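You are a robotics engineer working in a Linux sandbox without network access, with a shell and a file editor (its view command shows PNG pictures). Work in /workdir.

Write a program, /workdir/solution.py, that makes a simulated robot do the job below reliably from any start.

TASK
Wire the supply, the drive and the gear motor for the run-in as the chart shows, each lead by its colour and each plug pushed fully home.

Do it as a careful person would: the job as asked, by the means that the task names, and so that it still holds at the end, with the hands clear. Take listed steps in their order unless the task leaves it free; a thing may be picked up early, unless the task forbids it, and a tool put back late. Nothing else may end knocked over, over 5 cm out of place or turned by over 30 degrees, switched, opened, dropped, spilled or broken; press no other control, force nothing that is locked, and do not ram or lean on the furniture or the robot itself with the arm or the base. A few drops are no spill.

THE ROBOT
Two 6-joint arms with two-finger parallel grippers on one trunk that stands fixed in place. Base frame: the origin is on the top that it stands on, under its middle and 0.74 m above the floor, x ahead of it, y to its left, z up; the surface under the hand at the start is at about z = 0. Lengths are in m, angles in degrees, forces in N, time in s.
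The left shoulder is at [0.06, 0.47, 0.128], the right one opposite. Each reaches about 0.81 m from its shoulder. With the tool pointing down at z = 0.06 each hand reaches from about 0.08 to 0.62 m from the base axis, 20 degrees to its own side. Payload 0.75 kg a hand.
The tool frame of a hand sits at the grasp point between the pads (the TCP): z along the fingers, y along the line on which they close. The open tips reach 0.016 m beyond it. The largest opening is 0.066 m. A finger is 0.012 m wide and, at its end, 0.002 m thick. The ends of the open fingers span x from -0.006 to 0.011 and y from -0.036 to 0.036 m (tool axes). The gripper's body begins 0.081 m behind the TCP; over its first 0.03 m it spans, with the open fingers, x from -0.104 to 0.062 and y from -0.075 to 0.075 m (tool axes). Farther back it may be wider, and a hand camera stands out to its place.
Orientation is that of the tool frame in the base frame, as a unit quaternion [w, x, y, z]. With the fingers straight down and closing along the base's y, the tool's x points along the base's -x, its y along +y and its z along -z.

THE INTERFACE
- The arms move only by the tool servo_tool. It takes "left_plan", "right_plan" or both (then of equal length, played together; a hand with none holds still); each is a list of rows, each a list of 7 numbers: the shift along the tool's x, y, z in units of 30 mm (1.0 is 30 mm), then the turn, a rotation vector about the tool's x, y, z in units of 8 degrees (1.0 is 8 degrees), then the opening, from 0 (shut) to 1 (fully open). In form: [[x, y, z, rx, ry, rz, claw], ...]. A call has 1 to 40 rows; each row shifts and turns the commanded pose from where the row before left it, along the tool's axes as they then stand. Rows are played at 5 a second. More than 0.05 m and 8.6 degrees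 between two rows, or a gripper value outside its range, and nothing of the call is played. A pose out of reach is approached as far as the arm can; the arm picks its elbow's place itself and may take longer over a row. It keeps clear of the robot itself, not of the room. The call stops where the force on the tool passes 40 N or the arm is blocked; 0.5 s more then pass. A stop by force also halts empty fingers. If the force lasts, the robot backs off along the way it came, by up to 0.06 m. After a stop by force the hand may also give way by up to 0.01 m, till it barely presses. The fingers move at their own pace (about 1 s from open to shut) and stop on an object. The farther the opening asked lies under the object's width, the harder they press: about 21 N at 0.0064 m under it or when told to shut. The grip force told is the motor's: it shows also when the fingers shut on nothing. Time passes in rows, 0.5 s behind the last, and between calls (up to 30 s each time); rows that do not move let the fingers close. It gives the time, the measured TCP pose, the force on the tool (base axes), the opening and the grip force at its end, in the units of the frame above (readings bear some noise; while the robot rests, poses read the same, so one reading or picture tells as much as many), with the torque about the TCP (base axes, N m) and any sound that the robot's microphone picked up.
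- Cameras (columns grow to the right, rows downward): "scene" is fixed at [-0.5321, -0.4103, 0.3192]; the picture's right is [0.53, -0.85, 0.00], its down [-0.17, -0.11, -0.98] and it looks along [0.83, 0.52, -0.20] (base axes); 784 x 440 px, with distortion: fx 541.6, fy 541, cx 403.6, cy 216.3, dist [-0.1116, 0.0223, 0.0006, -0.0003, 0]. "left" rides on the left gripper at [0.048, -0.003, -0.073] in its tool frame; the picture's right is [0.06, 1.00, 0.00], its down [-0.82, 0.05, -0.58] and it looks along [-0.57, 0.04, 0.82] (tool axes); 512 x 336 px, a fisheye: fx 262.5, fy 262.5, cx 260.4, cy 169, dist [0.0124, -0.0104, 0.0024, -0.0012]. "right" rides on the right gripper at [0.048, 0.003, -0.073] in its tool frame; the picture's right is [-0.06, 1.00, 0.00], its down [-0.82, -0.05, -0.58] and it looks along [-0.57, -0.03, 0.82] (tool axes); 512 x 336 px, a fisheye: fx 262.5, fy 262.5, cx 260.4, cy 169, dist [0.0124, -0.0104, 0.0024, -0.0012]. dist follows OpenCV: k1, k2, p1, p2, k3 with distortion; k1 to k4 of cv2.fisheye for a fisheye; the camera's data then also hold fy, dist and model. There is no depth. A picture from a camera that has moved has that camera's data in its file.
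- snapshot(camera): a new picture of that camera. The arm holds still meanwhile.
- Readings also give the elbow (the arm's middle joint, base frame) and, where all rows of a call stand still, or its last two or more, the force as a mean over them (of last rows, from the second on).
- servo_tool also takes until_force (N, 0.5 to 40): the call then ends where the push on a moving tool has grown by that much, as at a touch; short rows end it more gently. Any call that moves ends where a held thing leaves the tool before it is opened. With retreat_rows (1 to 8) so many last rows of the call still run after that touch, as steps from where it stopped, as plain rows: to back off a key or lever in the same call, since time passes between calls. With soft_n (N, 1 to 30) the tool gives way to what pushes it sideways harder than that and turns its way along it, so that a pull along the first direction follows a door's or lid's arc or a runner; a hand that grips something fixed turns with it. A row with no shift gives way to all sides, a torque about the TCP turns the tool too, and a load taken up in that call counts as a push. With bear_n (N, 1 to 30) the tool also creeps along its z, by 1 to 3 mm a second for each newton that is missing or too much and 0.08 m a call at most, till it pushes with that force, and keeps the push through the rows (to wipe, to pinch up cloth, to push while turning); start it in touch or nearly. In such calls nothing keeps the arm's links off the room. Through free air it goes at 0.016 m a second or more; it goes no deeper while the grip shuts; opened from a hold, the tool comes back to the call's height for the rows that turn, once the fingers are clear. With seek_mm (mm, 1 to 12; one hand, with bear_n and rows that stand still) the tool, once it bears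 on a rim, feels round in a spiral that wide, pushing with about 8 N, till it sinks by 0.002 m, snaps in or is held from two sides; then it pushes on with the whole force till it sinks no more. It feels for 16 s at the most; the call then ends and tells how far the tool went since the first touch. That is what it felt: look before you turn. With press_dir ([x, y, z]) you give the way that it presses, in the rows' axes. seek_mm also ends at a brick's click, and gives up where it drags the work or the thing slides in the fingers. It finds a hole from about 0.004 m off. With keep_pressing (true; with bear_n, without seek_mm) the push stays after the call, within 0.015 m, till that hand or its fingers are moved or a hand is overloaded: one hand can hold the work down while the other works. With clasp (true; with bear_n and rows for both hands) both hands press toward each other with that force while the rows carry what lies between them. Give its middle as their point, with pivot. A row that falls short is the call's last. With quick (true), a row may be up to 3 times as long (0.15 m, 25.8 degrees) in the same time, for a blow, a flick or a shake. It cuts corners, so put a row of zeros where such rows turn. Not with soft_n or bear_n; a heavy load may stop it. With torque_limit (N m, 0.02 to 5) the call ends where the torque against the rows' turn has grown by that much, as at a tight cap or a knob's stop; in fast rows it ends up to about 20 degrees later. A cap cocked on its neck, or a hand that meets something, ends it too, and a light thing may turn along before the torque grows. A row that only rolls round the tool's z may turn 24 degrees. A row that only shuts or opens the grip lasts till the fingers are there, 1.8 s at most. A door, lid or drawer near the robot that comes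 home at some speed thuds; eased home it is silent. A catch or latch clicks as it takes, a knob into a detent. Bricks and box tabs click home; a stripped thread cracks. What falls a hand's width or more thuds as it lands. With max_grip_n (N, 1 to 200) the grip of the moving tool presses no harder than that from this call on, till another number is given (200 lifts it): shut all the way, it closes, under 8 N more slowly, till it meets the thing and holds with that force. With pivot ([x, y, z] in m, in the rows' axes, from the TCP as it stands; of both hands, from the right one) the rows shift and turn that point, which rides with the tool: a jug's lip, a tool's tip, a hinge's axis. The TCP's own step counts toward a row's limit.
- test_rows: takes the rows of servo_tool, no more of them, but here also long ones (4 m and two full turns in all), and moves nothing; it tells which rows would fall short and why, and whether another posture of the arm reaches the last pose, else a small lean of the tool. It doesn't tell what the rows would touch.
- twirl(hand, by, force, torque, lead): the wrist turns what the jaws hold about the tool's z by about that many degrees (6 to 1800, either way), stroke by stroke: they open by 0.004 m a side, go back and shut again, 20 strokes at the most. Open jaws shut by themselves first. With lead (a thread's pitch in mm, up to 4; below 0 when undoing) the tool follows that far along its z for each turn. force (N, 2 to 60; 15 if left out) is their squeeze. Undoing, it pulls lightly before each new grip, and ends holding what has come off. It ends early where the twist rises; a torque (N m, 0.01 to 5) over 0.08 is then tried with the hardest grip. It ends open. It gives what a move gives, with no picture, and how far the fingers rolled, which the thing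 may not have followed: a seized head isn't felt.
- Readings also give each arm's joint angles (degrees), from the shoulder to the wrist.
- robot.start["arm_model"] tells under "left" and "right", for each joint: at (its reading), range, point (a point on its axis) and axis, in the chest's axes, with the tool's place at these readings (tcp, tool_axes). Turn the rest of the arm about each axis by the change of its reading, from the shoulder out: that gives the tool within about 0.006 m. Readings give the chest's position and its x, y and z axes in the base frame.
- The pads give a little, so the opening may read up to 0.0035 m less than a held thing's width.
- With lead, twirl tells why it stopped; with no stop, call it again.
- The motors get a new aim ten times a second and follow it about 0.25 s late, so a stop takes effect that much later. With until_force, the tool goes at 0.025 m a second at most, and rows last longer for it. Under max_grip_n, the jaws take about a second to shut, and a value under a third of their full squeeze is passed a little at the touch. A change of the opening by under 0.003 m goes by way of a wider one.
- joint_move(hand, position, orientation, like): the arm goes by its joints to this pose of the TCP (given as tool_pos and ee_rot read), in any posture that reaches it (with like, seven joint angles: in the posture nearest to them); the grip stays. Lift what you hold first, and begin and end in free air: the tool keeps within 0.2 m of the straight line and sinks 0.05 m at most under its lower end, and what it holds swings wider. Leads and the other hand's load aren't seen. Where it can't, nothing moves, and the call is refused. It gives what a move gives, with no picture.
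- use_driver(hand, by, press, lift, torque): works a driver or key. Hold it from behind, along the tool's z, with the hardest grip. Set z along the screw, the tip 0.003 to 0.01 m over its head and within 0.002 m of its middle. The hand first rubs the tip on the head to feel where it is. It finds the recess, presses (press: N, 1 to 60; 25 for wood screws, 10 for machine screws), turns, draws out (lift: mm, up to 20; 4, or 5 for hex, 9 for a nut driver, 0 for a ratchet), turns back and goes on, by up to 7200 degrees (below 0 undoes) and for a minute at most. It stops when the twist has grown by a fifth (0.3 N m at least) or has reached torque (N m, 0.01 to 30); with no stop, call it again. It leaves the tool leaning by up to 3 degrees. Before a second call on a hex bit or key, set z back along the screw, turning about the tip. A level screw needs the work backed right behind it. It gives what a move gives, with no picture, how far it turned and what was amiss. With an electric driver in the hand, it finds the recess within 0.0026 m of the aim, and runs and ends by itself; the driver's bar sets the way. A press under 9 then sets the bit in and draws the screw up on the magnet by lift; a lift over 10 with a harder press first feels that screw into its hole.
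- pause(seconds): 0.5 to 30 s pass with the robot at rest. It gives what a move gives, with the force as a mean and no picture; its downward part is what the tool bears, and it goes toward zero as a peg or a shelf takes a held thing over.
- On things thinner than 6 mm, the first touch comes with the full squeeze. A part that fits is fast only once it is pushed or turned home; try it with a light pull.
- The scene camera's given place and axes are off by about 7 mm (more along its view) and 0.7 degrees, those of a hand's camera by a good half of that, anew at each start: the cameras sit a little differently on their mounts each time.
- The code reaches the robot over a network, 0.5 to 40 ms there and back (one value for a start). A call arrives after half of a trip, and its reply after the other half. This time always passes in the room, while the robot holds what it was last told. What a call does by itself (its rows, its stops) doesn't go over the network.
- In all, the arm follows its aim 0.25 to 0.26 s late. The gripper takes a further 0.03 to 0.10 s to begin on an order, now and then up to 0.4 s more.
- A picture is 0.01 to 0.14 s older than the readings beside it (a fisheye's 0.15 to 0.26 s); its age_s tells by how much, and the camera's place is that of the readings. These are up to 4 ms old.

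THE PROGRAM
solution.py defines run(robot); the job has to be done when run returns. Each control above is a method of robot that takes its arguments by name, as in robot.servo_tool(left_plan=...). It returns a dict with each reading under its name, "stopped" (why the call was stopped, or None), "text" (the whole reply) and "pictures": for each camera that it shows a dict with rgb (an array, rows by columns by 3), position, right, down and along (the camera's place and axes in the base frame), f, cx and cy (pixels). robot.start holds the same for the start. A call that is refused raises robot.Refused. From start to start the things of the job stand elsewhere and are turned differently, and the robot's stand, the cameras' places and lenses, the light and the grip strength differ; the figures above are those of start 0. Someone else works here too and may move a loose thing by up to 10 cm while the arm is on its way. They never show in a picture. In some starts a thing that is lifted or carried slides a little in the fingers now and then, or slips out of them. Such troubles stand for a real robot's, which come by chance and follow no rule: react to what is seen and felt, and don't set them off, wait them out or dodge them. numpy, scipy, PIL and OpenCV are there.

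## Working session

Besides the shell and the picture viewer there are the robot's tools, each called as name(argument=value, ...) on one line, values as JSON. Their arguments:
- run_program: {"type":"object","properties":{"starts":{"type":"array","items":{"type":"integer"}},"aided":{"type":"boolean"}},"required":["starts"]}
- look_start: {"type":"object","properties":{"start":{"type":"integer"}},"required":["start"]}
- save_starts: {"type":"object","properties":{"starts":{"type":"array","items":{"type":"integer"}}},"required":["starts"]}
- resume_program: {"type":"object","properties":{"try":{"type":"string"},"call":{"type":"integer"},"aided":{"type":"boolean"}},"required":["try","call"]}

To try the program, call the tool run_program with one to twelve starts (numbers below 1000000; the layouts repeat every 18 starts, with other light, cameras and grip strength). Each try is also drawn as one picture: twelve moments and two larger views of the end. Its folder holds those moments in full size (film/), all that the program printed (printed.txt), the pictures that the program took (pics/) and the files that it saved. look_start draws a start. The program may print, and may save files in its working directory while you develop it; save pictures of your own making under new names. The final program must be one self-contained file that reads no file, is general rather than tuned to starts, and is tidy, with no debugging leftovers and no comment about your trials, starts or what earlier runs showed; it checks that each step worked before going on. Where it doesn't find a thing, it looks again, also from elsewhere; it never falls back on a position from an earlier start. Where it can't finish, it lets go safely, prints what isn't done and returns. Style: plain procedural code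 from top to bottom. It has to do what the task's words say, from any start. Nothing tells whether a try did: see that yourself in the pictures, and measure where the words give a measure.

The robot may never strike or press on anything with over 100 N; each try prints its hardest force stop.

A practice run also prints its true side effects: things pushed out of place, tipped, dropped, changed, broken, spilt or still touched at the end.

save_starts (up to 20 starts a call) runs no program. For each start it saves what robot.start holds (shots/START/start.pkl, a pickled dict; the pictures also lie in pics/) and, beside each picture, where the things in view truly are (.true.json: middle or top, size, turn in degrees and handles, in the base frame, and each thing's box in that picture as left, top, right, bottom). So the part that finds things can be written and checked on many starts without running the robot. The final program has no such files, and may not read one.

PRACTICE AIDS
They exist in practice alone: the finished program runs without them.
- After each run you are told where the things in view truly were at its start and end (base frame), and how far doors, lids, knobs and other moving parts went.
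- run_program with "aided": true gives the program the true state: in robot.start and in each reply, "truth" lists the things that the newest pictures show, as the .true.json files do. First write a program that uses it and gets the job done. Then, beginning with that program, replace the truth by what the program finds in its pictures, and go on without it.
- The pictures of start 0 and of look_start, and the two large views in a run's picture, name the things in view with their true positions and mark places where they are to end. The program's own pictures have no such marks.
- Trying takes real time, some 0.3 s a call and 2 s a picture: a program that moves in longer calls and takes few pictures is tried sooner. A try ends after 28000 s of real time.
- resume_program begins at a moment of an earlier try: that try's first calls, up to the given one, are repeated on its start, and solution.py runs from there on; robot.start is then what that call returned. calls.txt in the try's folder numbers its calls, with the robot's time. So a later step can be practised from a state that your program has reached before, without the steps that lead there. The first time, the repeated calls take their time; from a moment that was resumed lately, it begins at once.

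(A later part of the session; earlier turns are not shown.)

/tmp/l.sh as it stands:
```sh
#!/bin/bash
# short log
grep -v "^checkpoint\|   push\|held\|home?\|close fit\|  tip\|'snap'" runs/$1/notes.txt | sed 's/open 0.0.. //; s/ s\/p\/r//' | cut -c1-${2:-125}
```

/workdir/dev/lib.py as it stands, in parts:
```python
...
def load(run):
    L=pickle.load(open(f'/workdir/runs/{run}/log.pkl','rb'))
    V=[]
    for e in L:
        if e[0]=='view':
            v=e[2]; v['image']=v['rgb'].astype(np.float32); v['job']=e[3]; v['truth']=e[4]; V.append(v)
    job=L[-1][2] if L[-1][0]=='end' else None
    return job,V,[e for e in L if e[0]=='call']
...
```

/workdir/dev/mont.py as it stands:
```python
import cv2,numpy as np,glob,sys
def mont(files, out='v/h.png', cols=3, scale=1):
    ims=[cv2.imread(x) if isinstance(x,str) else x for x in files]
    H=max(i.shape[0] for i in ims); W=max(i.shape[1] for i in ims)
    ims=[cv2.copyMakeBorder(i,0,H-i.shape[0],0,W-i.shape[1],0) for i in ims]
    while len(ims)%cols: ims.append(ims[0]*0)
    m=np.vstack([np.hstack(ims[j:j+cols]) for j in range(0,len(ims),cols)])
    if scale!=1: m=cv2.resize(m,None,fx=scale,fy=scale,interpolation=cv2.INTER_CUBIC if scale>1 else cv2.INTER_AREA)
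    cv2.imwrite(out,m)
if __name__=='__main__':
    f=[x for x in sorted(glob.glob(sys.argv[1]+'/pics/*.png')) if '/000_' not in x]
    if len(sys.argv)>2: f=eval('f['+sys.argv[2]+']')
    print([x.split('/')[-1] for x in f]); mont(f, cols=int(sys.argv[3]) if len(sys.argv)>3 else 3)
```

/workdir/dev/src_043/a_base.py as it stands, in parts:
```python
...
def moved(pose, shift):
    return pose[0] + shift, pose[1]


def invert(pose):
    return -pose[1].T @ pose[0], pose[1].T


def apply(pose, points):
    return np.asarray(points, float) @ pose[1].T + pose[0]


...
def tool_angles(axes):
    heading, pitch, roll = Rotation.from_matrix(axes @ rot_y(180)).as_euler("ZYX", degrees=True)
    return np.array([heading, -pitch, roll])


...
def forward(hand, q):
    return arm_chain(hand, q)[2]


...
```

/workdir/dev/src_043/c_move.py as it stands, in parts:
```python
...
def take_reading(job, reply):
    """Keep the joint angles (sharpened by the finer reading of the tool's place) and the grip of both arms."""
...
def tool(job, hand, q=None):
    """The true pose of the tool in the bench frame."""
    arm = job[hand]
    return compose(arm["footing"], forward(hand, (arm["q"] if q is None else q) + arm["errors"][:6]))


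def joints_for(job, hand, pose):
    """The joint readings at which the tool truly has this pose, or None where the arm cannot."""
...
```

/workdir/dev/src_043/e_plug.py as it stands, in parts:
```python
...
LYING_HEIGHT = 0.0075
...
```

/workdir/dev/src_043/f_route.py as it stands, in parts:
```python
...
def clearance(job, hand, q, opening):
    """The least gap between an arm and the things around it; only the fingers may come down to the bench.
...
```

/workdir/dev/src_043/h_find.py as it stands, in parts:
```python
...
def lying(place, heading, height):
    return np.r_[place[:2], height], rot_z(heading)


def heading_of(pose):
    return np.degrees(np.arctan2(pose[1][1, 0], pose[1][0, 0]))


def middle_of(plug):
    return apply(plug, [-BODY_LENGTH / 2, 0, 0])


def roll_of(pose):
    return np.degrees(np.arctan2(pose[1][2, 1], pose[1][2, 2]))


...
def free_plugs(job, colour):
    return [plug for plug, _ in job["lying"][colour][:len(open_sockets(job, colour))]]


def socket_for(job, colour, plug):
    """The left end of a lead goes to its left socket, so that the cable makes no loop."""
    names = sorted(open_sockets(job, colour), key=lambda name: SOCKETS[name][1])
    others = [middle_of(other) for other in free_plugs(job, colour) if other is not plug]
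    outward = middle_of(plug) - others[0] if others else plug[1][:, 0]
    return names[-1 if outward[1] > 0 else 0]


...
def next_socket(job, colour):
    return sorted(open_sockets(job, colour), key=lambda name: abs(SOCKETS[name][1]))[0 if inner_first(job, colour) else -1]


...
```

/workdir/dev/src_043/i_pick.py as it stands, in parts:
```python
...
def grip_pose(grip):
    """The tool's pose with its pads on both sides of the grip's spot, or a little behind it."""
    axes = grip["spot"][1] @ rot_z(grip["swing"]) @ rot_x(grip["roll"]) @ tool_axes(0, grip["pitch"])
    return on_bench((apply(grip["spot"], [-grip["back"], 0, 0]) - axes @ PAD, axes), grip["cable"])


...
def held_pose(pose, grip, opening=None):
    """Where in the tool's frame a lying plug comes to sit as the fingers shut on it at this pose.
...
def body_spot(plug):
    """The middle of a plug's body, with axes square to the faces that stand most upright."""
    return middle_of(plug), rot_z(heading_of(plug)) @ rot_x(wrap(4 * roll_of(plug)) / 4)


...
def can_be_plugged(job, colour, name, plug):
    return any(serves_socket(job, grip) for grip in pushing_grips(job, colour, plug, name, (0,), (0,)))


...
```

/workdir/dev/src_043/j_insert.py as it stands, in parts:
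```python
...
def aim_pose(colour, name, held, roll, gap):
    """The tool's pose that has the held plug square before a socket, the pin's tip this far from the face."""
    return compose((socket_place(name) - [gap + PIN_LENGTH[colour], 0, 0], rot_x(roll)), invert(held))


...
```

```bash
cd /workdir; grep survey runs/043_start29/notes.txt | awk -F'[][]' '($2>=51 && $2<=62) || ($2>=604 && $2<=620)' | cut -c1-140; /tmp/l.sh 043_start47 125 | grep -v "survey" | head -120
```

```text
[60] survey left -0.11 0.21 0 []
[62] survey left -0.14 0.25 -20 [([-0.162, -0.273], 91, 0, 1.0)]
[606] survey left -0.11 0.21 0 [([-0.16, -0.228], 116, -90, 0.92)]
[608] survey left -0.14 0.25 -20 [([-0.161, -0.227], 116, -90, 0.98)]
[610] survey left -0.11 0.21 0 []
[612] survey left -0.14 0.25 -20 [([-0.161, -0.227], 116, 0, 0.95)]
[614] survey left -0.11 0.21 0 [([-0.161, -0.227], 116, 0, 0.95)]
[616] survey left -0.14 0.25 -20 [([-0.16, -0.227], 116, 0, 1.0)]
[618] survey left -0.11 0.21 0 []
[620] survey left -0.14 0.25 -20 [([-0.161, -0.226], 116, 0, 0.93)]
[0] bench [   0.4159    0.0025 -179.6214] chart 24 V
[41] learnt [True, True] [28, 30]
[41] == LEAD green 0 [0, 0, 0, 0] {'red': 8.1, 'black': 3.5, 'orange': 3.2, 'green': 0.8}
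[41] GRIP left green None body [-0.067 -0.274] -79 0 10 10 cost 1.4
[49] shut 0.0 0.0149 [ 0.3 -0.6 -0.4]
[50] lay down at [-0.0313 -0.5421  0.0197] [-61.7538   9.8466  10.1511] towing
[61] == LEAD orange 0 [0, 0, 0, 1] {'red': 9.7, 'black': 6.5, 'orange': 4.7, 'green': 12.8}
[61] GRIP left orange None cable [-0.124 -0.142] 90 180 0 -20 cost 5.0
[69] shut 0.0 0.0027 [-0.4 -0.4  0.5]
[70] lay down at [-0.0534 -0.4416  0.0155] [-92.1375  -0.     -20.    ] towing
[81] == LEAD orange 0 [0, 0, 1, 1] {'red': 9.7, 'black': 6.5, 'orange': 3.4, 'green': 10.0}
[85] GRIP left orange None cable [-0.068 -0.234] 90 0 15 -10 cost 3.2
[91] shut 0.0 0.0018 [-0.7 -0.6  0.8]
[92] lay down at [-0.0831 -0.3368  0.0175] [ 83.0472  14.7669 -10.3453] 
[101] == LEAD orange 0 [0, 0, 2, 1] {'red': 9.7, 'black': 6.9, 'orange': 4.9, 'green': 10.3}
[105] GRIP left orange MOTOR body [-0.081 -0.297] 58 0 5 0 cost 3.4
[112] shut 0.0 0.014 [0.4 0.  1.7]
   !! call 150 stopped in row 6 (left hand): the force on the tool passed its limit at 40 N (the readings are from after the 
[221] lay down at [-0.0831 -0.1853  0.0179] [60.  5.  0.] 
[228] == LEAD orange 0 [0, 0, 3, 1] {'red': 9.6, 'black': 6.5, 'orange': 4.8, 'green': 11.1}
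[228] GRIP left orange None body [-0.074 -0.179] -36 180 10 -10 cost 1.5
[235] shut 0.0 0.0144 [-1.1  0.9  1.3]
[236] lay down at [-0.1011 -0.2422  0.0197] [-178.2462    9.8466  -10.1511] 
[243] == LEAD orange 0 [0, 0, 4, 1] {'red': 9.6, 'black': 6.5, 'orange': 6.0, 'green': 14.3}
[243] GRIP left orange MOTOR body [-0.099 -0.243] -16 0 1 0 cost 3.6
[250] shut 0.0 0.0138 [0.3 1.3 0.3]
   !! call 318 None [('the left forearm leant on something, up to 13 N', '')]
[319]    lost, or no room to push
   !! call 320 None [('the left forearm leant on something, up to 14 N', '')]
[320] lay down at [-0.0841 -0.1871  0.0173] [60.  1.  0.] 
   !! call 321 None [('the left forearm leant on something, up to 7 N', '')]
[327] == LEAD orange 0 [0, 0, 5, 1] {'red': 9.7, 'black': 6.5, 'orange': 6.4, 'green': 11.2}
[327] GRIP left orange None body [-0.067 -0.171] -57 180 10 0 cost 1.3
[334] shut 0.0 0.0137 [0.5 1.5 1.2]
[335] lay down at [-0.0806 -0.301   0.0184] [-120.   10.    0.] 
[342] == LEAD black 0 [0, 0, 6, 1] {'red': 9.7, 'black': 6.5, 'orange': 7.0, 'green': 10.9}
[342] GRIP right black None body [-0.052  0.155] 92 0 10 -10 cost 1.2
[350] shut 0.0 0.0144 [-0.3  0.7  0.1]
[351] lay down at [-0.0922  0.4811  0.0197] [ 91.7538   9.8466 -10.1511] towing
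[360] == LEAD black 0 [0, 1, 6, 1] {'red': 9.8, 'black': 6.5, 'orange': 7.0, 'green': 10.9}
[360] GRIP right red None body [-0.137  0.069] 91 180 10 -10 cost 2.4
[367] shut 0.0 0.0143 [ 1.1 -0.2 -0.6]
[368] lay down at [-0.0878  0.5089  0.0197] [-88.2462   9.8466 -10.1511] towing
[378] == LEAD black 0 [1, 1, 6, 1] {'red': 10.3, 'black': 6.5, 'orange': 6.9, 'green': 10.0}
[378] GRIP right red None body [-0.107  0.191] -87 180 10 0 cost 1.0
[387] shut 0.0 0.0141 [-0.7  0.1  1.8]
[388] lay down at [-0.1     0.2411  0.0184] [90. 10.  0.] 
[398] == LEAD black 0 [2, 1, 6, 1] {'red': 11.0, 'black': 3.5, 'orange': 6.8, 'green': 10.0}
[398] GRIP right black - body [-0.073  0.185] -99 0 19 11 cost 2.5
[405] shut 0.0 0.0145 [ 0.1 -0.4 -1.4]
[406] pull [-0.0722  0.1857] to [-0.07   0.029  0.09 ] -78 end [-0.0913  0.4822] -> [-0.0884  0.3688] 89
[429] == LEAD black 1 [2, 0, 5, 1] {'red': 10.4, 'black': -4.0, 'orange': 6.0, 'green': 9.2}
[431] GRIP right black 0 V body [-0.093  0.32 ] 79 0 14 0 cost 0.6
[439] shut 0.0 0.0138 [ 0.2 -0.1 -1. ]
[466] == LEAD orange 2 [2, 0, 5, 1] {'red': 10.4, 'orange': 6.0, 'green': 9.2}
[466] GRIP left orange motor POWER body [-0.063 -0.308] -16 8 19 0 cost 0.7
[474] shut 0.0 0.0138 [ 0.6  1.2 -0.2]
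[475] pull [-0.0632 -0.3027] to [-0.1   -0.331  0.09 ] 0 end [-0.1331 -0.3037] -> [-0.1331 -0.3037] 22
[496] == LEAD orange 3 [2, 0, 0, 1] {'red': 10.4, 'orange': -3.1, 'green': 8.8}
[498] GRIP left orange None body [-0.139 -0.306] -63 180 10 0 cost 2.1
[505] shut 0.0 0.0142 [-0.1  0.5 -0.4]
[506] lay down at [-0.1011 -0.3     0.0184] [180.  10.   0.] 
[511] == LEAD orange 3 [2, 0, 1, 1] {'red': 10.4, 'orange': -3.1, 'green': 8.8}
[513] GRIP left orange None body [-0.094 -0.301] -23 180 10 -10 cost 1.3
[520] shut 0.0 0.0147 [0.6 1.3 0.8]
[521] lay down at [-0.1411 -0.3022  0.0197] [-178.2462    9.8466  -10.1511] 
[526] == LEAD orange 3 [2, 0, 2, 1] {'red': 10.4, 'orange': -2.4, 'green': 8.8}
[529] GRIP left orange None body [-0.133 -0.297] -40 180 10 10 cost 2.2
[536] shut 0.0 0.0143 [-1.1  0.9  0.1]
[537] lay down at [-0.1011 -0.2978  0.0197] [178.2462   9.8466  10.1511] 
[542] == LEAD orange 3 [2, 0, 3, 1] {'red': 10.4, 'orange': -1.7, 'green': 8.8}
[544] GRIP left orange MOTOR body [-0.091 -0.299] -8 0 5 0 cost 4.5
[551] shut 0.0 0.0136 [ 0.3  0.3 -1.2]
[673] lay down at [-0.1262 -0.3     0.0179] [ 0.  5. -0.] 
[678] == LEAD orange 3 [2, 0, 4, 1] {'red': 10.4, 'orange': -1.0, 'green': 8.7}
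[680] GRIP left orange MOTOR body [-0.122 -0.3  ] 3 0 5 0 cost 3.2
[687] shut 0.0 0.0146 [ 1.1  0.2 -1.2]
[755]    lost, or no room to push
[757] lay down at [-0.0862 -0.3     0.0179] [ 0.  5. -0.] 
[762] == LEAD orange 3 [2, 0, 5, 1] {'red': 10.4, 'orange': -0.3, 'green': 8.8}
[764] GRIP left orange MOTOR body [-0.078 -0.3  ] 4 0 5 0 cost 3.6
[771] shut 0.0 0.0141 [ 1.5  1.4 -1.1]
```

```bash
cd /workdir; export OMP_NUM_THREADS=1; cat > /tmp/g2.py <<'E'
import sys; sys.path.insert(0,'/workdir/dev')
from lib import *
job=pickle.load(open('runs/043_start29/check612.pkl','rb')); job['working']='left'
print([(middle_of(p),heading_of(p),roll_of(p),s) for p,s in job['lying']['green']], next_socket(job,'green'), [socket_for(job,'green',p) for p in free_plugs(job,'green')])
plug=lying(np.array([-0.1,-0.3]),0,LYING_HEIGHT)
for pitch in (5,3,1,-1,-3):
  for back in (0.009,0.011,0.013):
    grip = {"hand": 'left', "colour": 'green', "socket": 'ENCODER', "plug": plug, "spot": body_spot(plug), "cable": False,"swing": 0, "pitch": pitch, "roll": 0, "back": back, "wound": 0, "most turn": np.inf}
    held=held_pose(grip_pose(grip),grip); out=[]
    for gap,lift in ((-0.0122,0),(0,0),(0.009,0),(0.012,0.01),(0.018,0.025)):
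        pose=moved(aim_pose('green','ENCODER',held,0,gap),[0,0,lift]); q=joints_for(job,'left',pose)
        out.append(None if q is None else (round(q[1]),round(q[2]),round(q[4]),round(1000*clearance(job,'left',q,0.024),1)))
    print(pitch,back,out)
print(can_be_plugged(job,'green','ENCODER',plug))
E
timeout 300 python3 /tmp/g2.py
```

```text
Traceback (most recent call last):
  File "/tmp/g2.py", line 3, in <module>
    job=pickle.load(open('runs/043_start29/check612.pkl','rb')); job['working']='left'
                    ~~~~^^^^^^^^^^^^^^^^^^^^^^^^^^^^^^^^^^^^^^
FileNotFoundError: [Errno 2] No such file or directory: 'runs/043_start29/check612.pkl'
```

```bash
cd /workdir; export OMP_NUM_THREADS=1; ls runs/043_start29/ | grep check | sed 's/check//; s/.pkl//' | sort -n | tr '\n' ' '; sed -i 's/check612/check603/' /tmp/g2.py; timeout 300 python3 /tmp/g2.py; awk -F'[][]' '($2>=551 && $2<=640)' runs/043_start47/notes.txt | grep -v held | cut -c1-100 | head -75
```

```text
41 61 79 99 113 220 232 249 259 273 392 411 422 446 461 481 484 495 513 529 540 603 611 619 640 649 657 664 666 668 679 700 712 735 744 752 760 768 [(array([-0.16 , -0.228,  0.007]), np.float64(116.18673292516746), np.float64(-90.0), np.float64(0.9246835443037974))] ENCODER ['ENCODER']
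5 0.009 [(45, 53, 87, np.float64(7.6)), (48, 48, 89, np.float64(8.2)), (50, 44, 91, np.float64(-3.2)), (50, 41, 94, np.float64(-6.7)), (53, 34, 99, np.float64(-17.1))]
5 0.011 [(45, 52, 87, np.float64(9.6)), (48, 47, 90, np.float64(5.8)), (50, 43, 92, np.float64(-5.9)), (51, 40, 94, np.float64(-9.6)), (53, 33, 99, np.float64(-19.9))]
5 0.013 [(46, 51, 88, np.float64(11.6)), (49, 46, 90, np.float64(3.3)), (51, 42, 92, np.float64(-8.7)), (52, 39, 95, np.float64(-12.7)), (54, 31, 100, np.float64(-21.2))]
3 0.009 [(44, 56, 84, np.float64(6.1)), (46, 51, 87, np.float64(16.7)), (48, 47, 88, np.float64(6.2)), (49, 44, 91, np.float64(3.5)), (50, 39, 95, np.float64(-4.7))]
3 0.011 [(44, 55, 85, np.float64(8.1)), (46, 50, 87, np.float64(14.5)), (49, 46, 89, np.float64(3.7)), (49, 44, 91, np.float64(0.9)), (51, 37, 95, np.float64(-7.9))]
3 0.013 [(44, 54, 85, np.float64(10.1)), (47, 49, 87, np.float64(12.2)), (49, 46, 89, np.float64(1.2)), (50, 43, 92, np.float64(-1.9)), (51, 36, 96, np.float64(-11.2))]
1 0.009 [(42, 58, 82, np.float64(4.6)), (45, 54, 84, np.float64(16.5)), (46, 50, 85, np.float64(14.9)), (47, 48, 88, np.float64(12.8)), (48, 43, 92, np.float64(6.1))]
1 0.011 [(43, 57, 82, np.float64(6.6)), (45, 53, 84, np.float64(18.4)), (47, 50, 86, np.float64(12.6)), (47, 47, 88, np.float64(10.4)), (49, 42, 92, np.float64(3.3))]
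1 0.013 [(43, 57, 82, np.float64(8.6)), (45, 52, 84, np.float64(19.3)), (47, 49, 86, np.float64(10.2)), (48, 46, 88, np.float64(7.9)), (49, 40, 93, np.float64(0.4))]
-1 0.009 [(41, 60, 79, np.float64(3.1)), (43, 56, 81, np.float64(14.3)), (45, 53, 83, np.float64(19.2)), (45, 51, 85, np.float64(21.3)), (46, 46, 88, np.float64(15.7))]
-1 0.011 [(41, 60, 80, np.float64(5.1)), (44, 56, 81, np.float64(16.2)), (45, 53, 83, np.float64(19.2)), (46, 50, 85, np.float64(19.0)), (47, 45, 89, np.float64(13.2))]
-1 0.013 [(42, 59, 80, np.float64(6.8)), (44, 55, 82, np.float64(18.0)), (46, 52, 83, np.float64(18.6)), (46, 49, 85, np.float64(16.7)), (47, 44, 89, np.float64(10.6))]
-3 0.009 [(40, 63, 77, np.float64(1.2)), (42, 59, 78, np.float64(12.0)), (43, 56, 80, np.float64(19.1)), (44, 54, 82, np.float64(24.1)), (45, 49, 85, np.float64(24.5))]
-3 0.011 [(40, 62, 77, np.float64(2.9)), (42, 58, 79, np.float64(13.9)), (44, 55, 80, np.float64(19.1)), (44, 53, 82, np.float64(24.2)), (45, 48, 86, np.float64(22.2))]
-3 0.013 [(40, 62, 77, np.float64(4.6)), (43, 58, 79, np.float64(15.8)), (44, 55, 80, np.float64(19.1)), (44, 52, 83, np.float64(24.5)), (45, 48, 86, np.float64(19.8))]
False
[551] shut 0.0 0.0136 [ 0.3  0.3 -1.2]
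[555]    tip [-18.8   0.9  -1.9] off [0.1 0.1 0.1]
[561]    push 2 [ 1.  -0.2  0.4] [10.3 -8.5 -1.3] [0. 0. 0.]
[562]    push 6 [ 3.1 -0.1  0.5] [12.  -9.6 -1.3] [0. 0. 0.]
[563]    push 9 [3.1 0.  0.5] [10.9 -3.1 -1.6] [ 0.   0.3 -0.4]
[564]    push 13 [ 3.7 -0.   0.6] [14.1 -4.4 -0.9] [ 0.   0.4 -0.9]
[565]    push 16 [ 4.1  0.7 -0.9] [10.7 -0.4  5.1] [ 0.   0.8 -1.6]
[566]    push 20 [ 5.2  0.7 -0.9] [ 9.7  0.6 -5. ] [ 0.   1.  -1.2]
[567]    push 23 [ 5.4  0.7 -1. ] [19.2 -5.6 -2.7] [ 0.   1.1 -0.9]
[568]    push 27 [ 6.1  0.7 -1.1] [20.9 -6.1 -2.2] [ 0.   1.4 -0.7]
[569]    push 30 [ 6.2  0.8 -1.1] [23.2 -6.3 -4.1] [ 0.   1.8 -0.5]
[570]    push 34 [ 6.6  0.7 -1. ] [22.3 -3.9 -5.7] [ 0.   2.2 -0.3]
[571]    push 37 [ 6.7  0.9 -0.9] [23.9 -0.4 -3.7] [ 0.   2.7 -0.3]
[572]    push 41 [ 7.7  1.5 -1.9] [18.5  5.3  3.2] [ 0.   3.1 -0.5]
[573]    tip [ 7.2  0.8 -1.6] off [ 0.5  0.5 -0. ]
[575]    tip [-19.7   0.2   2.4] off [-0.1 -0.  -0. ]
[582]    push 1 [ 1.8  0.8 -0.3] [ 7.9 -6.1 -3.8] [0. 0. 0.]
[583]    push 5 [ 3.4  0.5 -0.2] [ 12.9 -11.7  -3.6] [0. 0. 0.]
[584]    push 8 [ 3.9  0.6 -0.4] [12.9 -7.7 -1.6] [ 0.  -0.2  0.1]
[585]    push 12 [ 5.2  0.6 -0.3] [14.2 -8.2 -5.5] [ 0.  -0.5  0.2]
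[586]    push 15 [ 5.4  0.5 -0.4] [18.4 -8.7 -3.7] [ 0.  -0.6  0.3]
[587]    push 19 [ 5.7  0.5 -0.1] [12.4 -4.4 -7. ] [ 0.  -0.4  0.2]
[588]    push 22 [ 6.   0.4 -0.1] [17.8 -6.8 -5.6] [ 0.  -0.2 -0.1]
[589]    push 26 [ 6.4  0.5 -0.2] [19.5 -5.7 -4.1] [ 0.   0.2 -0.3]
[590]    push 29 [ 6.6  0.6 -0.3] [20.1 -4.3 -5.9] [ 0.   0.7 -0.6]
[591]    push 33 [ 6.9  0.6 -0.2] [23.6 -4.8 -4.7] [ 0.   1.1 -1.1]
[592]    push 36 [ 6.8  0.8 -0.7] [15.7  5.4  3.6] [ 0.   1.8 -1.7]
[593]    push 40 [ 7.8  1.  -1.2] [18.6  5.2  4.8] [ 0.   2.4 -2. ]
[594]    tip [ 7.2  0.6 -1. ] off [-0.1 -0.   0.1]
[596]    tip [-20.2   0.5   2.6] off [-0.   0.2 -0.1]
[603]    push 0 [-0.7 -0.4  0.4] [11.4 -8.2 -1.1] [0. 0. 0.]
[604]    push 4 [ 1.9 -0.2  0.2] [11.8 -8.1 -0.7] [0. 0. 0.]
[605]    push 7 [ 3.4 -0.2  0.2] [12.4 -9.2 -3.4] [0. 0. 0.]
[606]    push 11 [ 3.4 -0.2  0.1] [12.6 -6.6 -1.4] [ 0.   0.4 -0.2]
[607]    push 14 [ 3.8 -0.1  0.1] [ 7.8  1.5 -2.3] [ 0.   0.7 -0.5]
[608]    push 18 [4.2 0.1 0.1] [11.  -1.5 -2.3] [ 0.   1.2 -0.9]
[609]    push 21 [ 5.2  1.1 -1.6] [6.2 6.2 3.1] [ 0.   1.7 -1.3]
[610]    push 25 [ 6.3  1.3 -1.9] [12.8 -0.1 -7.4] [ 0.   1.7 -0.6]
[611]    push 28 [ 7.9  1.4 -1.9] [17.4 -0.8 -3.7] [0.  1.5 0.3]
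[612]    push 32 [ 8.1  1.3 -2. ] [ 29.4 -10.9  -5.2] [0.  1.2 1. ]
[613]    tip [ 7.9  1.1 -1.7] off [-0.1  0.  -0.1]
[615]    tip [-20.4   0.8   1.6] off [-0.1  0.1 -0. ]
[621]    push 1 [ 0.8 -0.2  0. ] [11.4 -8.  -2.2] [0. 0. 0.]
[622]    push 5 [ 2.3 -0.1  0.1] [13.4 -9.2 -2.9] [0. 0. 0.]
[623]    push 8 [ 4.1 -0.3  0. ] [ 16.3 -12.2  -4.1] [0. 0. 0.]
[624]    push 12 [ 4.1 -0.3  0. ] [ 7.2 -0.8  0.7] [ 0.   0.5 -0.1]
[625]    push 15 [ 4.1 -0.1 -0.1] [14.9 -5.4 -2.8] [ 0.   1.1 -0.2]
[626]    push 19 [ 4.4 -0.2 -0.1] [17.3 -4.1 -1.4] [ 0.   1.6 -0.4]
[627]    push 22 [ 4.6  0.2 -0.3] [5.8 7.6 4.3] [ 0.   2.2 -0.8]
[628]    push 26 [ 5.   0.3 -0.3] [13.6  2.6 -4.5] [ 0.   2.6 -1. ]
[629]    push 29 [ 5.4  0.4 -0.5] [19.5 -0.7 -3.2] [ 0.   3.1 -1.2]
[630]    push 33 [ 6.2  0.6 -0.6] [13.5  7.1  4. ] [ 0.   3.6 -1.5]
[631]    push 36 [ 6.2  0.7 -1. ] [11.8 12.1  4.6] [ 0.   3.9 -1.9]
[632]    push 40 [ 6.3  0.7 -1. ] [16.7 10.7  4.6] [ 0.   4.  -2.1]
[633]    tip [ 6.1  0.5 -0.9] off [-0.2 -0.2  0. ]
[635]    tip [-20.4  -0.3   2.4] off [-0.1 -0.1  0.1]
[639]    push 0 [-1.1 -0.1  0. ] [10.6 -7.4 -1.2] [0. 0. 0.]
[640]    push 3 [0.9 0.2 0.1] [11.2 -8.  -3.3] [0. 0. 0.]
```

```bash
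cd /workdir; export OMP_NUM_THREADS=1; cat > /tmp/w1.py <<'E'
import sys,re; sys.path.insert(0,'/workdir/dev')
from lib import *
run,a,b=sys.argv[1],int(sys.argv[2]),int(sys.argv[3])
job,V,C=load(run); N={}
for l in open('runs/%s/notes.txt'%run):
    m=re.match(r'\[(\d+)\]    push (.*?\])',l)
    if m: N[int(m[1])]=m[2]
last=None
for c in C:
    if not a<=c[1]<=b or c[2]!='servo_tool' or (c[1] not in N and c[1]+1 not in N): continue
    hand='left' if 'left_plan' in c[3] else 'right'; r=c[4]; take_reading(job,r)
    p,ax=forward(hand,job[hand]['q']); F=np.array(r[hand+'_wrist_force']); M=np.array(r[hand+'_ft_torque'])+np.cross(0.2*ax[:,2],F)
    R=job[hand]['footing'][1]; f=R@np.cross(M,ax[:,2])/0.211
    if c[1] not in N: print()
    print(c[1],hand[0],N.get(c[1],'').ljust(22),(R@F).round(1),'wrist',f.round(1),'roll tq %.2f'%(M@ax[:,2]),r.get('heard',''), tool_angles(tool(job,hand)[1]).round(1))
E
timeout 300 python3 /tmp/w1.py 043_start29 545 600; timeout 300 python3 /tmp/w1.py 043_start29 425 510
```

```text
548 l                        [ 0.6 -0.2  1.1] wrist [0.9 0.3 0.2] roll tq -0.03  [-1.5  4.5 30.3]
549 l 1 [ 0.1 -0.2 -0.3]     [-11.2   8.5  -1.9] wrist [-10.3   5.8   1.9] roll tq -0.06  [-1.7  4.9 30.2]
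550 l 4 [ 1.8 -0.2 -0.2]     [-11.4   9.4  -4.2] wrist [-12.1   5.8   1.8] roll tq -0.02  [-1.6  4.5 30.2]
551 l 8 [ 3.4 -0.7 -0. ]     [-14.2   8.9  -3. ] wrist [-13.7   5.4   1.5] roll tq -0.05  [-1.5  4.5 30.4]
552 l 11 [ 3.4 -0.6 -0. ]    [-12.2   5.6  -3.5] wrist [-12.1   3.1   0.6] roll tq 0.02  [-1.2  4.  29.9]
553 l 15 [ 3.4 -0.6  0. ]    [-16.1   4.8  -1.4] wrist [-14.7   3.5   0.6] roll tq -0.01  [-0.6  4.  29.9]
554 l 18 [ 4.   0.1 -0.5]    [-8.2 -3.2  3.4] wrist [-7.1 -0.8 -0.9] roll tq -0.04  [-0.3  4.1 29.9]
555 l 22 [ 4.3  0.2 -0.7]    [-17.3   3.4  -1.8] wrist [-15.9   2.   -0.1] roll tq 0.01  [-0.2  3.7 29.7]
556 l 25 [ 4.6  0.3 -0.7]    [-19.2   3.4  -3.7] wrist [-18.3   0.8  -0.7] roll tq 0.20  [-0.2  3.3 29.8]
557 l 29 [ 4.6  0.2 -0.7]    [-19.9   1.6  -8.8] wrist [-14.8   0.2  -0.6] roll tq 0.56  [-0.8  2.5 29.9]
558 l 32 [ 4.4  0.  -0.7]    [-18.4  -5.    6.7] wrist [-10.8  -2.   -1.5] roll tq 0.67  [-1.2  1.8 29.9]
559 l 36 [ 4.3  0.1 -0.9]    [-25.3  -4.   10.9] wrist [-14.9   0.6  -0.3] roll tq 0.75  [-1.   1.8 29.9]
560 l 39 [ 4.   0.  -0.9]    [-25.4  -5.1   9.5] wrist [-14.9  -1.8  -1.4] roll tq 0.87  [-1.3  1.  30. ]

567 l                        [-8.2  6.2 -2.8] wrist [-8.5  3.9  1.2] roll tq 0.01  [-2.1  4.  30. ]
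568 l 2 [-0.1 -1.   0.3]     [-11.7   8.8  -1.8] wrist [-10.8   5.9   2.1] roll tq 0.00  [-1.4  4.  30.1]
569 l 5 [ 0.  -1.5  0.6]     [-14.4   9.9  -2. ] wrist [-13.8   6.7   2.3] roll tq -0.04  [-1.5  3.6 30.3]
570 l 9 [ 0.2 -2.6  1.3]     [-19.2  10.7  -3.3] wrist [-18.3   7.1   2.4] roll tq -0.14  [-0.5  3.6 30.4]
571 l 12 [ 0.3 -3.3  2.5]    [-18.4  11.4  -3.3] wrist [-18.    7.9   3.1] roll tq -0.25  [ 0.2  3.3 30.6]
572 l 16 [ 0.1 -4.   2.9]    [-20.8  11.   -3. ] wrist [-21.7   7.7   2.9] roll tq -0.13  [ 0.2  2.9 30.7]
573 l 19 [ 0.5 -5.8  5.1]    [-20.9   9.9  -2.7] wrist [-21.4   6.8   2.6] roll tq -0.13  [ 0.6  2.8 30.8]

579 l                        [-6.6  4.3 -2.7] wrist [-6.9  2.9  0.1] roll tq -0.01  [-5.4  8.1 30.4]
580 l 0 [-0.7 -0.3  0.5]     [-5.2  4.5 -4.3] wrist [-6.6  2.6  0.1] roll tq -0.00  [-5.2  8.  30.3]
581 l 4 [ 0.8 -0.6  0.4]     [-10.6   8.1  -4.5] wrist [-11.2   4.9   0.4] roll tq -0.07  [-4.9  8.  30.4]
582 l 7 [ 2.3 -0.3  0.3]     [-16.2  11.5  -3.2] wrist [-16.1   8.1   1.3] roll tq -0.13  [-4.4  7.6 30.7]

588 l                        [-11.    7.2  -1.7] wrist [-10.    5.5   0.7] roll tq -0.03  [-4.9  8.8 30.3]
589 l 1 [-0.8 -1.1  0.1]     [-12.2  10.1  -1.5] wrist [-12.    7.6   1.6] roll tq -0.02  [-5.   8.  30.5]
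590 l 4 [ 0.2 -1.1 -0. ]     [-14.5  10.1  -3. ] wrist [-14.2   7.4   1.1] roll tq -0.08  [-4.3  8.3 30.5]
591 l 8 [ 1.7 -1.2 -0.1]     [-15.7  11.1  -4.5] wrist [-16.    7.9   1.1] roll tq -0.16  [-3.8  8.4 30.6]
592 l 11 [ 2.3 -1.8  0.2]    [-16.8  11.3  -4.4] wrist [-17.6   8.2   1.2] roll tq -0.15  [-3.7  7.7 30.8]
593 l 15 [ 5.7 -1.9  0.4]    [-17.2  12.2  -5.2] wrist [-18.2   9.1   1.5] roll tq -0.13 snap [-3.4  7.9 30.7]
594 l 17 [ 5.8 -1.8  0.4]    [ 2.4 -9.5  1.2] wrist [ 3.1 -6.7 -2.8] roll tq 0.00  [-3.9  7.7 30.3]
595 l 19 [ 5.9 -1.7  0.2]    [-5.6 -4.5  4.6] wrist [-3.8 -1.  -1.1] roll tq -0.04  [-3.5  7.9 30.2]
596 l 21 [ 6.5 -1.8  0.2]    [-17.3   5.2  -0.7] wrist [-15.8   4.5  -0.4] roll tq -0.02  [-3.5  7.6 30.1]
597 l 23 [ 6.8 -1.3  0.1]    [-7.7 -4.4  4.9] wrist [-7.3 -0.7 -1.5] roll tq 0.03  [-3.4  7.5 30.3]
598 l 25 [ 7.1 -1.3 -0. ]    [-18.7   6.1  -5.3] wrist [-18.4   3.4  -1.1] roll tq -0.03  [-3.1  7.2 30.3]
599 l 27 [ 7.  -1.1 -0.1]    [-12.2  -3.2   5.9] wrist [-9.8  0.3 -1.3] roll tq -0.02  [-2.9  7.3 30.3]

430 r                        [-0.3  0.7  0.7] wrist [ 0.3  0.2 -0.1] roll tq 0.04  [ 13.2  14.1 -41.6]
431 r 1 [-1.5  0.4  0.4]     [-10.7  -5.7  -1.6] wrist [-10.5  -4.1  -0.4] roll tq -0.02  [ 12.9  13.7 -41.5]
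432 r 5 [1.7 1.  1.3]        [-11.8  -6.4  -1.7] wrist [-11.1  -4.2  -0.6] roll tq -0.01  [ 12.9  13.8 -41.8]
433 r 8 [3.6 1.1 1.4]        [-11.7  -7.   -2.6] wrist [-12.4  -4.9  -0.4] roll tq 0.04  [ 12.6  13.7 -41.7]
434 r 12 [ 4.4 -0.1  0.2]    [-0.4  5.3  2.9] wrist [ 1.9  2.  -1.2] roll tq -0.04  [ 12.2  13.9 -41.4]
435 r 15 [ 4.8 -0.3  0.4]    [-13.6  -1.5  -1. ] wrist [-11.2  -2.2  -2.3] roll tq -0.06  [ 12.   13.4 -41.4]
436 r 19 [ 5.2 -1.3 -0.7]    [-8.3  3.8  4.8] wrist [-4.8 -1.  -0.9] roll tq -0.01  [ 11.4  13.8 -41.5]
437 r 22 [ 5.6 -1.1 -0.5]    [-17.5  -5.8  -2.9] wrist [-17.   -4.1  -2.4] roll tq -0.06  [ 11.4  13.2 -41.6]
438 r 26 [ 6.  -1.3 -0.5]    [-19.4  -2.6  -2.3] wrist [-17.9  -3.1  -3.6] roll tq -0.05  [ 10.9  13.1 -41.4]
439 r 29 [ 6.7 -1.5 -0.3]    [-20.4  -3.4  -2.8] wrist [-19.2  -3.6  -3.4] roll tq -0.02  [ 10.6  12.7 -41.2]
440 r 33 [ 7.8 -1.5 -0.3]    [-21.7  -2.9  -2.7] wrist [-21.   -3.1  -4.3] roll tq -0.11  [ 10.7  12.3 -41.4]
441 r 36 [10.9 -1.4  0. ]    [-14.8   3.5  -3.2] wrist [-14.6   0.7  -5.8] roll tq -0.05 snap [ 10.4  12.5 -41.2]
442 r 38 [11.3 -1.8 -0.7]    [-15.3   4.3   6.2] wrist [-12.6  -2.5  -1.9] roll tq -0.07  [  9.9  12.9 -41.4]

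467 r                        [-4.1 -1.2 -0.8] wrist [-3.2 -0.4 -0.4] roll tq -0.00  [  8.8  10.8 -40.9]
468 r 2 [ 1.1 -0.2  0.3]     [-8.6 -3.3 -2.4] wrist [-7.8 -1.4 -0.6] roll tq 0.01  [  9.1  10.4 -40.9]
469 r 5 [ 3.5 -0.6  0.2]     [-11.1  -3.3  -3.5] wrist [-10.5  -1.2  -1.4] roll tq -0.04  [  8.7  10.3 -41. ]
470 r 9 [ 5.5 -0.6  0.1]     [-7.6 -0.2 -3.1] wrist [-7.7  0.2 -2.1] roll tq 0.04  [  8.4  10.3 -40.8]
471 r 12 [ 7.7 -0.7  0.2]    [-11.7  -1.9  -4. ] wrist [-11.7  -0.1  -2.6] roll tq -0.05  [  8.4  10.  -40.8]
472 r 16 [ 9.  -0.6  0.1]    [-14.1  -3.1  -4.7] wrist [-13.6  -0.7  -2.3] roll tq -0.07  [  8.1   9.7 -40.9]
473 r 19 [ 9.5 -0.9  0.3]    [-19.8  -4.8  -4.4] wrist [-19.2  -2.3  -1.8] roll tq -0.02  [  7.2   9.6 -40.8]
474 r 23 [12.2 -1.   0.3]    [-13.4  -1.8  -5.5] wrist [-15.1   0.3  -3.4] roll tq -0.04 snap [  7.6   9.3 -40.9]
475 r 25 [12.9 -0.9  0. ]    [-25.7  -5.   -3.1] wrist [-20.8  -2.5  -1.7] roll tq -0.37  [  8.1   8.3 -40.8]

500 l                        [-9.7  5.8 -1.3] wrist [-8.4  5.1 -2.4] roll tq -0.01  [ 0.7 14.2 -0.2]
501 l 0 [-0.1 -0.1 -0.3]     [-8.6  5.  -2. ] wrist [-8.1  4.3 -2.2] roll tq -0.07  [ 0.2 14.   0.1]
502 l 4 [ 1.6 -0.3 -0.3]     [-7.8  3.8 -5.2] wrist [-9.   3.9 -2.4] roll tq -0.05  [ 0.6 13.7  0.3]
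503 l 7 [ 3.7 -0.5 -0.4]     [-15.6   8.4  -5. ] wrist [-15.1   7.5  -3.9] roll tq -0.12  [ 0.9 13.5  0.3]
504 l 11 [ 3.9 -0.5 -0.4]    [-16.6   4.5  -3.5] wrist [-15.4   3.9  -3.7] roll tq -0.03  [ 1.1 13.2 -0.1]
505 l 14 [ 4.9 -0.3 -0.6]    [-21.1   4.7  -2.6] wrist [-19.1   4.   -4.5] roll tq -0.05  [ 1.3 12.8 -0.1]
506 l 18 [ 7.8 -0.3 -0.5]    [-12.4   0.   -6.9] wrist [-14.5   0.8  -3.2] roll tq -0.01 snap [ 1.3 12.8 -0.2]
507 l 20 [ 8.4 -0.1 -0.4]    [-19.9   3.1  -4.9] wrist [-18.8   2.5  -4.3] roll tq 0.00  [ 1.5 12.8 -0.2]
508 l 22 [ 8.5 -0.2 -0.5]    [-20.    3.1  -8.1] wrist [-20.3   3.4  -4.4] roll tq -0.01  [ 1.5 12.2 -0.1]
509 l 24 [ 8.5 -0.2 -0.6]    [-26.5   4.   -3.1] wrist [-24.2   3.5  -5.1] roll tq 0.00  [ 1.6 11.9 -0.1]
```

```bash
cd /workdir; export OMP_NUM_THREADS=1; sed -i "s/'wrist',f.round(1),'roll tq %.2f'%(M@ax\[:,2\])/'tq',(ax.T@r[hand+'_ft_torque']).round(2)/" /tmp/w1.py; timeout 300 python3 /tmp/w1.py 043_start29 120 131; timeout 300 python3 /tmp/w1.py 043_start29 553 560; timeout 300 python3 /tmp/w1.py 043_start47 555 615;  awk -F'[][]' '($2>=551 && $2<=600)' runs/043_start47/notes.txt | grep held | head -8
```

```text
121 l                        [ 5.  -2.5 -1.8] tq [-0.15  0.18 -0.05]  [-0.5  0.9 29.9]
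122 l 1 [ 0.   0.2 -0.4]     [-10.5   9.6  -3. ] tq [ 0.11 -0.06 -0.04]  [-0.7  0.6 30. ]
123 l 5 [ 1.8  0.1 -0. ]     [-11.    9.   -4.6] tq [ 0.06  0.1  -0.09]  [-0.4  0.2 30.2]
124 l 8 [ 3.1 -0.1  0.3]     [-15.3  11.6  -2.5] tq [ 0.05 -0.02 -0.13]  [ 0.2  0.5 30.2]
125 l 12 [ 3.3 -0.   0.3]    [-9.8  4.4 -5.3] tq [-0.05  0.1  -0.07]  [ 0.2  0.2 29.9]
126 l 15 [ 3.2 -0.2  0.4]    [-15.5   5.3  -2.9] tq [ 0.07 -0.09 -0.01]  [ 0.3 -0.2 29.9]
127 l 19 [ 3.7  1.  -0.6]    [-7.6 -3.1  2.9] tq [-0.13  0.01 -0.07]  [ 1.  -0.1 30. ]
128 l 22 [ 4.2  0.9 -0.8]    [-20.1   6.1  -2.9] tq [ 0.01 -0.16  0.02]  [ 1.  -0.6 30.1]
129 l 26 [ 4.1  0.7 -0.8]    [-21.7   4.9  -7.8] tq [-0.49 -0.81  0.35]  [ 0.5 -1.3 30. ]
130 l 29 [ 4.2  0.5 -1. ]    [-23.7   3.5  -6.9] tq [-0.6  -0.86  0.52]  [ 0.2 -1.8 29.9]
131 l 33 [ 4.1  0.4 -1. ]    [-28.2   7.2  -8.8] tq [-0.61 -1.28  0.68]  [-0.1 -2.5 29.9]
553 l 15 [ 3.4 -0.6  0. ]    [-16.1   4.8  -1.4] tq [ 0.01 -0.14 -0.01]  [-0.6  4.  29.9]
554 l 18 [ 4.   0.1 -0.5]    [-8.2 -3.2  3.4] tq [-0.02 -0.07 -0.04]  [-0.3  4.1 29.9]
555 l 22 [ 4.3  0.2 -0.7]    [-17.3   3.4  -1.8] tq [ 0.06 -0.14  0.01]  [-0.2  3.7 29.7]
556 l 25 [ 4.6  0.3 -0.7]    [-19.2   3.4  -3.7] tq [ 0.19 -0.03  0.2 ]  [-0.2  3.3 29.8]
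557 l 29 [ 4.6  0.2 -0.7]    [-19.9   1.6  -8.8] tq [-0.47 -0.95  0.56]  [-0.8  2.5 29.9]
558 l 32 [ 4.4  0.  -0.7]    [-18.4  -5.    6.7] tq [ 0.24 -1.33  0.67]  [-1.2  1.8 29.9]
559 l 36 [ 4.3  0.1 -0.9]    [-25.3  -4.   10.9] tq [ 0.19 -1.81  0.75]  [-1.   1.8 29.9]
560 l 39 [ 4.   0.  -0.9]    [-25.4  -5.1   9.5] tq [ 0.42 -1.88  0.87]  [-1.3  1.  30. ]

560 l                        [-2.8  1.4 -0.5] tq [0.08 0.02 0.03]  [-3.6  9.8 30.3]
561 l 2 [ 1.  -0.2  0.4]     [-10.4   8.3  -1.3] tq [ 0.14 -0.16  0.02]  [-3.6  9.4 30.4]
562 l 6 [ 3.1 -0.1  0.5]     [-12.1   9.4  -1.3] tq [ 0.03 -0.15 -0.04]  [-3.2  9.5 30.3]
563 l 9 [3.1 0.  0.5]        [-10.9   2.9  -1.6] tq [ 0.16 -0.2   0.06]  [-3.1  9.3 30.3]
564 l 13 [ 3.7 -0.   0.6]    [-14.2   4.2  -0.9] tq [ 0.14 -0.16  0.03]  [-2.6  8.9 30.2]
565 l 16 [ 4.1  0.7 -0.9]    [-10.7   0.2   5.1] tq [ 0.1  -0.3  -0.01]  [-2.   9.1 30.3]
566 l 20 [ 5.2  0.7 -0.9]    [-9.7 -0.7 -5. ] tq [-0.08  0.07 -0.01]  [-2.2  8.6 30.4]
567 l 23 [ 5.4  0.7 -1. ]    [-19.3   5.3  -2.7] tq [ 0.07 -0.13 -0.04]  [-1.6  8.5 30.2]
568 l 27 [ 6.1  0.7 -1.1]    [-21.    5.8  -2.2] tq [0.15 0.05 0.01]  [-1.4  8.1 30.1]
569 l 30 [ 6.2  0.8 -1.1]    [-23.3   6.   -4.1] tq [ 0.06 -0.1  -0.01]  [-1.1  8.  30. ]
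570 l 34 [ 6.6  0.7 -1. ]    [-22.3   3.6  -5.7] tq [0.13 0.06 0.09]  [-1.1  7.9 30. ]
571 l 37 [ 6.7  0.9 -0.9]    [-23.9   0.1  -3.7] tq [ 0.1  -0.13  0.01]  [-0.8  7.5 30. ]
572 l 41 [ 7.7  1.5 -1.9]    [-18.4  -5.6   3.2] tq [ 0.07 -0.11  0.16]  [-0.4  7.4 29.9]

581 l                        [ 0.8 -1.  -0.7] tq [ 0.12 -0.21  0.01]  [-4.   8.6 30.4]
582 l 1 [ 1.8  0.8 -0.3]     [-8.   6.  -3.8] tq [ 0.   -0.03 -0.04]  [-3.6  8.7 30.4]
583 l 5 [ 3.4  0.5 -0.2]     [-13.1  11.5  -3.6] tq [ 0.1  -0.05 -0.09]  [-3.7  8.7 30.3]
584 l 8 [ 3.9  0.6 -0.4]     [-13.    7.5  -1.6] tq [ 0.08 -0.14 -0.03]  [-3.4  8.4 30.3]
585 l 12 [ 5.2  0.6 -0.3]    [-14.3   8.   -5.5] tq [ 0.07  0.02 -0.02]  [-3.   8.4 30.2]
586 l 15 [ 5.4  0.5 -0.4]    [-18.5   8.4  -3.7] tq [ 0.12 -0.04 -0.05]  [-2.6  8.  30.2]
587 l 19 [ 5.7  0.5 -0.1]    [-12.5   4.2  -7. ] tq [-0.15  0.35 -0.08]  [-2.3  7.9 30.3]
588 l 22 [ 6.   0.4 -0.1]    [-17.9   6.6  -5.6] tq [-0.01  0.06 -0.07]  [-2.   7.9 30.1]
589 l 26 [ 6.4  0.5 -0.2]    [-19.6   5.4  -4.1] tq [ 0.01 -0.14 -0.05]  [-1.8  7.7 30.1]
590 l 29 [ 6.6  0.6 -0.3]    [-20.2   4.   -5.9] tq [ 0.05  0.1  -0.04]  [-1.6  7.1 30.2]
591 l 33 [ 6.9  0.6 -0.2]    [-23.7   4.5  -4.7] tq [ 0.02  0.04 -0.03]  [-1.1  6.8 30.1]
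592 l 36 [ 6.8  0.8 -0.7]    [-15.6  -5.6   3.6] tq [-0.08 -0.12 -0.01]  [-0.8  6.9 30.1]
593 l 40 [ 7.8  1.  -1.2]    [-18.5  -5.5   4.8] tq [ 0.17 -0.53  0.13]  [-1.2  6.7 30.1]

602 l                        [10.  -7.6 -1.1] tq [-0.07  0.24 -0.04]  [-4.   7.9 30.4]
603 l 0 [-0.7 -0.4  0.4]     [-11.5   8.   -1.1] tq [ 0.14 -0.17  0.04]  [-4.1  8.  30.4]
604 l 4 [ 1.9 -0.2  0.2]     [-11.9   7.9  -0.7] tq [ 0.07 -0.15 -0.03]  [-3.6  8.1 30.3]
605 l 7 [ 3.4 -0.2  0.2]     [-12.5   9.   -3.4] tq [ 0.05 -0.11 -0.1 ]  [-3.2  8.  30.4]
606 l 11 [ 3.4 -0.2  0.1]    [-12.7   6.4  -1.4] tq [ 0.17 -0.15  0.04]  [-3.3  7.7 30.3]
607 l 14 [ 3.8 -0.1  0.1]    [-7.8 -1.6 -2.3] tq [-0.03 -0.04  0.03]  [-2.8  7.4 30. ]
608 l 18 [4.2 0.1 0.1]       [-11.    1.3  -2.3] tq [-0.05  0.01  0.03]  [-2.4  7.2 30. ]
609 l 21 [ 5.2  1.1 -1.6]    [-6.1 -6.3  3.1] tq [-0.14 -0.04 -0.03]  [-2.2  7.2 30. ]
610 l 25 [ 6.3  1.3 -1.9]    [-12.8  -0.1  -7.4] tq [-0.15  0.3  -0.01]  [-1.9  6.9 29.8]
611 l 28 [ 7.9  1.4 -1.9]    [-17.4   0.6  -3.7] tq [-0.19  0.17  0.08]  [-2.1  6.7 29.7]
612 l 32 [ 8.1  1.3 -2. ]    [-29.6  10.5  -5.2] tq [ 0.69 -1.04  0.4 ]  [-2.6  5.9 30. ]
[555]    held 0.74 [ 20.2   0.3 -11.5] [-2.1  5.2 -0.2]
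[555]    held 0.87 [ 20.2   0.3 -12.4] [-1.7 10.1 -0.2]
[573]    held 0.48 [ 20.2   0.1 -12. ] [-1.6 10.  -0.2]
[573]    held 0.5 [ 20.9  -0.1 -10.3] [-2.3  2.4 -0.3]
[573]    held 0.52 [20.2 -0.6 -7.3] [-3.1 -1.3 -0.3]
[573]    held 0.0 [ 18.2   0.4 -17.7] [-1.8 32.1 -0.3]
[573]    held 0.5 [20.3 -0.1 -7.8] [-2.3 -1.4 -0.1]
[575]    held 0.9 [ 20.    0.3 -11.1] [-1.1  9.6 -0.1]
```

```bash
cd /workdir; export OMP_NUM_THREADS=1; cat > /tmp/w2.py <<'E'
import sys,re; sys.path.insert(0,'/workdir/dev')
from lib import *
for run,ns in (('043_start29',(128,129,130,131,556,557,558,560,599)),('043_start47',(572,593,611,612))):
  job,V,C=load(run); job['plugged']=[]
  for c in C:
    if c[1] in ns:
        take_reading(job,c[4]); T=tool(job,'left'); I=invert(T); E=apply(I,np.array([[0,y,0.1] for y in np.linspace(-0.15,0.05,201)]))
        print(c[1],(forward('left',job['left']['q'])[1].T@c[4]['left_ft_torque']).round(2),[ (E[np.argmin(abs(E[:,1]-y))]*1000).round(1).tolist() for y in (-0.02,-0.04,-0.06)],round(1000*clearance(job,'left',job['left']['q'],0.024),1))
E
timeout 300 python3 /tmp/w2.py; ls runs/043_start47/film; python3 - <<'E'
import cv2,glob
f=sorted(glob.glob('/workdir/runs/043_start47/film/*.png')); print(f)
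E
```

```text
128 [ 0.01 -0.16  0.02] [[-26.7, -20.3, -62.1], [-26.3, -40.2, -73.6], [-25.9, -60.1, -85.2]] 6.8
129 [-0.49 -0.81  0.35] [[-26.6, -20.3, -62.0], [-26.4, -40.2, -73.5], [-26.2, -60.2, -85.0]] 6.7
130 [-0.6  -0.86  0.52] [[-26.3, -20.2, -62.0], [-26.2, -40.2, -73.4], [-26.1, -60.1, -84.9]] 6.5
131 [-0.61 -1.28  0.68] [[-26.1, -20.2, -61.9], [-26.2, -40.1, -73.3], [-26.2, -60.0, -84.8]] 6.4
556 [ 0.19 -0.03  0.2 ] [[-27.5, -20.1, -60.1], [-27.6, -40.0, -71.5], [-27.7, -60.0, -83.0]] 7.1
557 [-0.47 -0.95  0.56] [[-27.3, -20.0, -60.1], [-27.6, -40.0, -71.5], [-27.9, -59.9, -83.0]] 7.0
558 [ 0.24 -1.33  0.67] [[-27.2, -19.8, -60.0], [-27.6, -39.8, -71.4], [-28.1, -59.7, -82.9]] 7.0
560 [ 0.42 -1.88  0.87] [[-27.0, -19.6, -60.1], [-27.5, -39.6, -71.6], [-28.1, -60.4, -83.6]] 6.9
599 [ 0.03 -0.14 -0.02] [[-28.5, -20.4, -59.2], [-29.6, -40.3, -70.7], [-30.8, -60.2, -82.1]] 7.5
572 [ 0.07 -0.11  0.16] [[-28.6, -20.4, -60.4], [-28.7, -40.3, -71.8], [-28.9, -60.3, -83.2]] 7.6
593 [ 0.17 -0.53  0.13] [[-28.4, -19.9, -60.9], [-28.9, -39.8, -72.3], [-29.4, -59.7, -83.8]] 7.5
611 [-0.19  0.17  0.08] [[-28.6, -19.8, -62.6], [-29.4, -39.8, -73.9], [-30.2, -59.8, -85.2]] 7.4
612 [ 0.69 -1.04  0.4 ] [[-28.1, -20.3, -63.2], [-29.2, -40.3, -74.6], [-30.2, -60.3, -86.0]] 7.0
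00_0s.png
01_44s.png
02_86s.png
03_146s.png
04_230s.png
05_328s.png
06_507s.png
07_698s.png
08_912s.png
09_1068s.png
10_1249s.png
11_1415s.png
['/workdir/runs/043_start47/film/00_0s.png', '/workdir/runs/043_start47/film/01_44s.png', '/workdir/runs/043_start47/film/02_86s.png', '/workdir/runs/043_start47/film/03_146s.png', '/workdir/runs/043_start47/film/04_230s.png', '/workdir/runs/043_start47/film/05_328s.png', '/workdir/runs/043_start47/film/06_507s.png', '/workdir/runs/043_start47/film/07_698s.png', '/workdir/runs/043_start47/film/08_912s.png', '/workdir/runs/043_start47/film/09_1068s.png', '/workdir/runs/043_start47/film/10_1249s.png', '/workdir/runs/043_start47/film/11_1415s.png']
```

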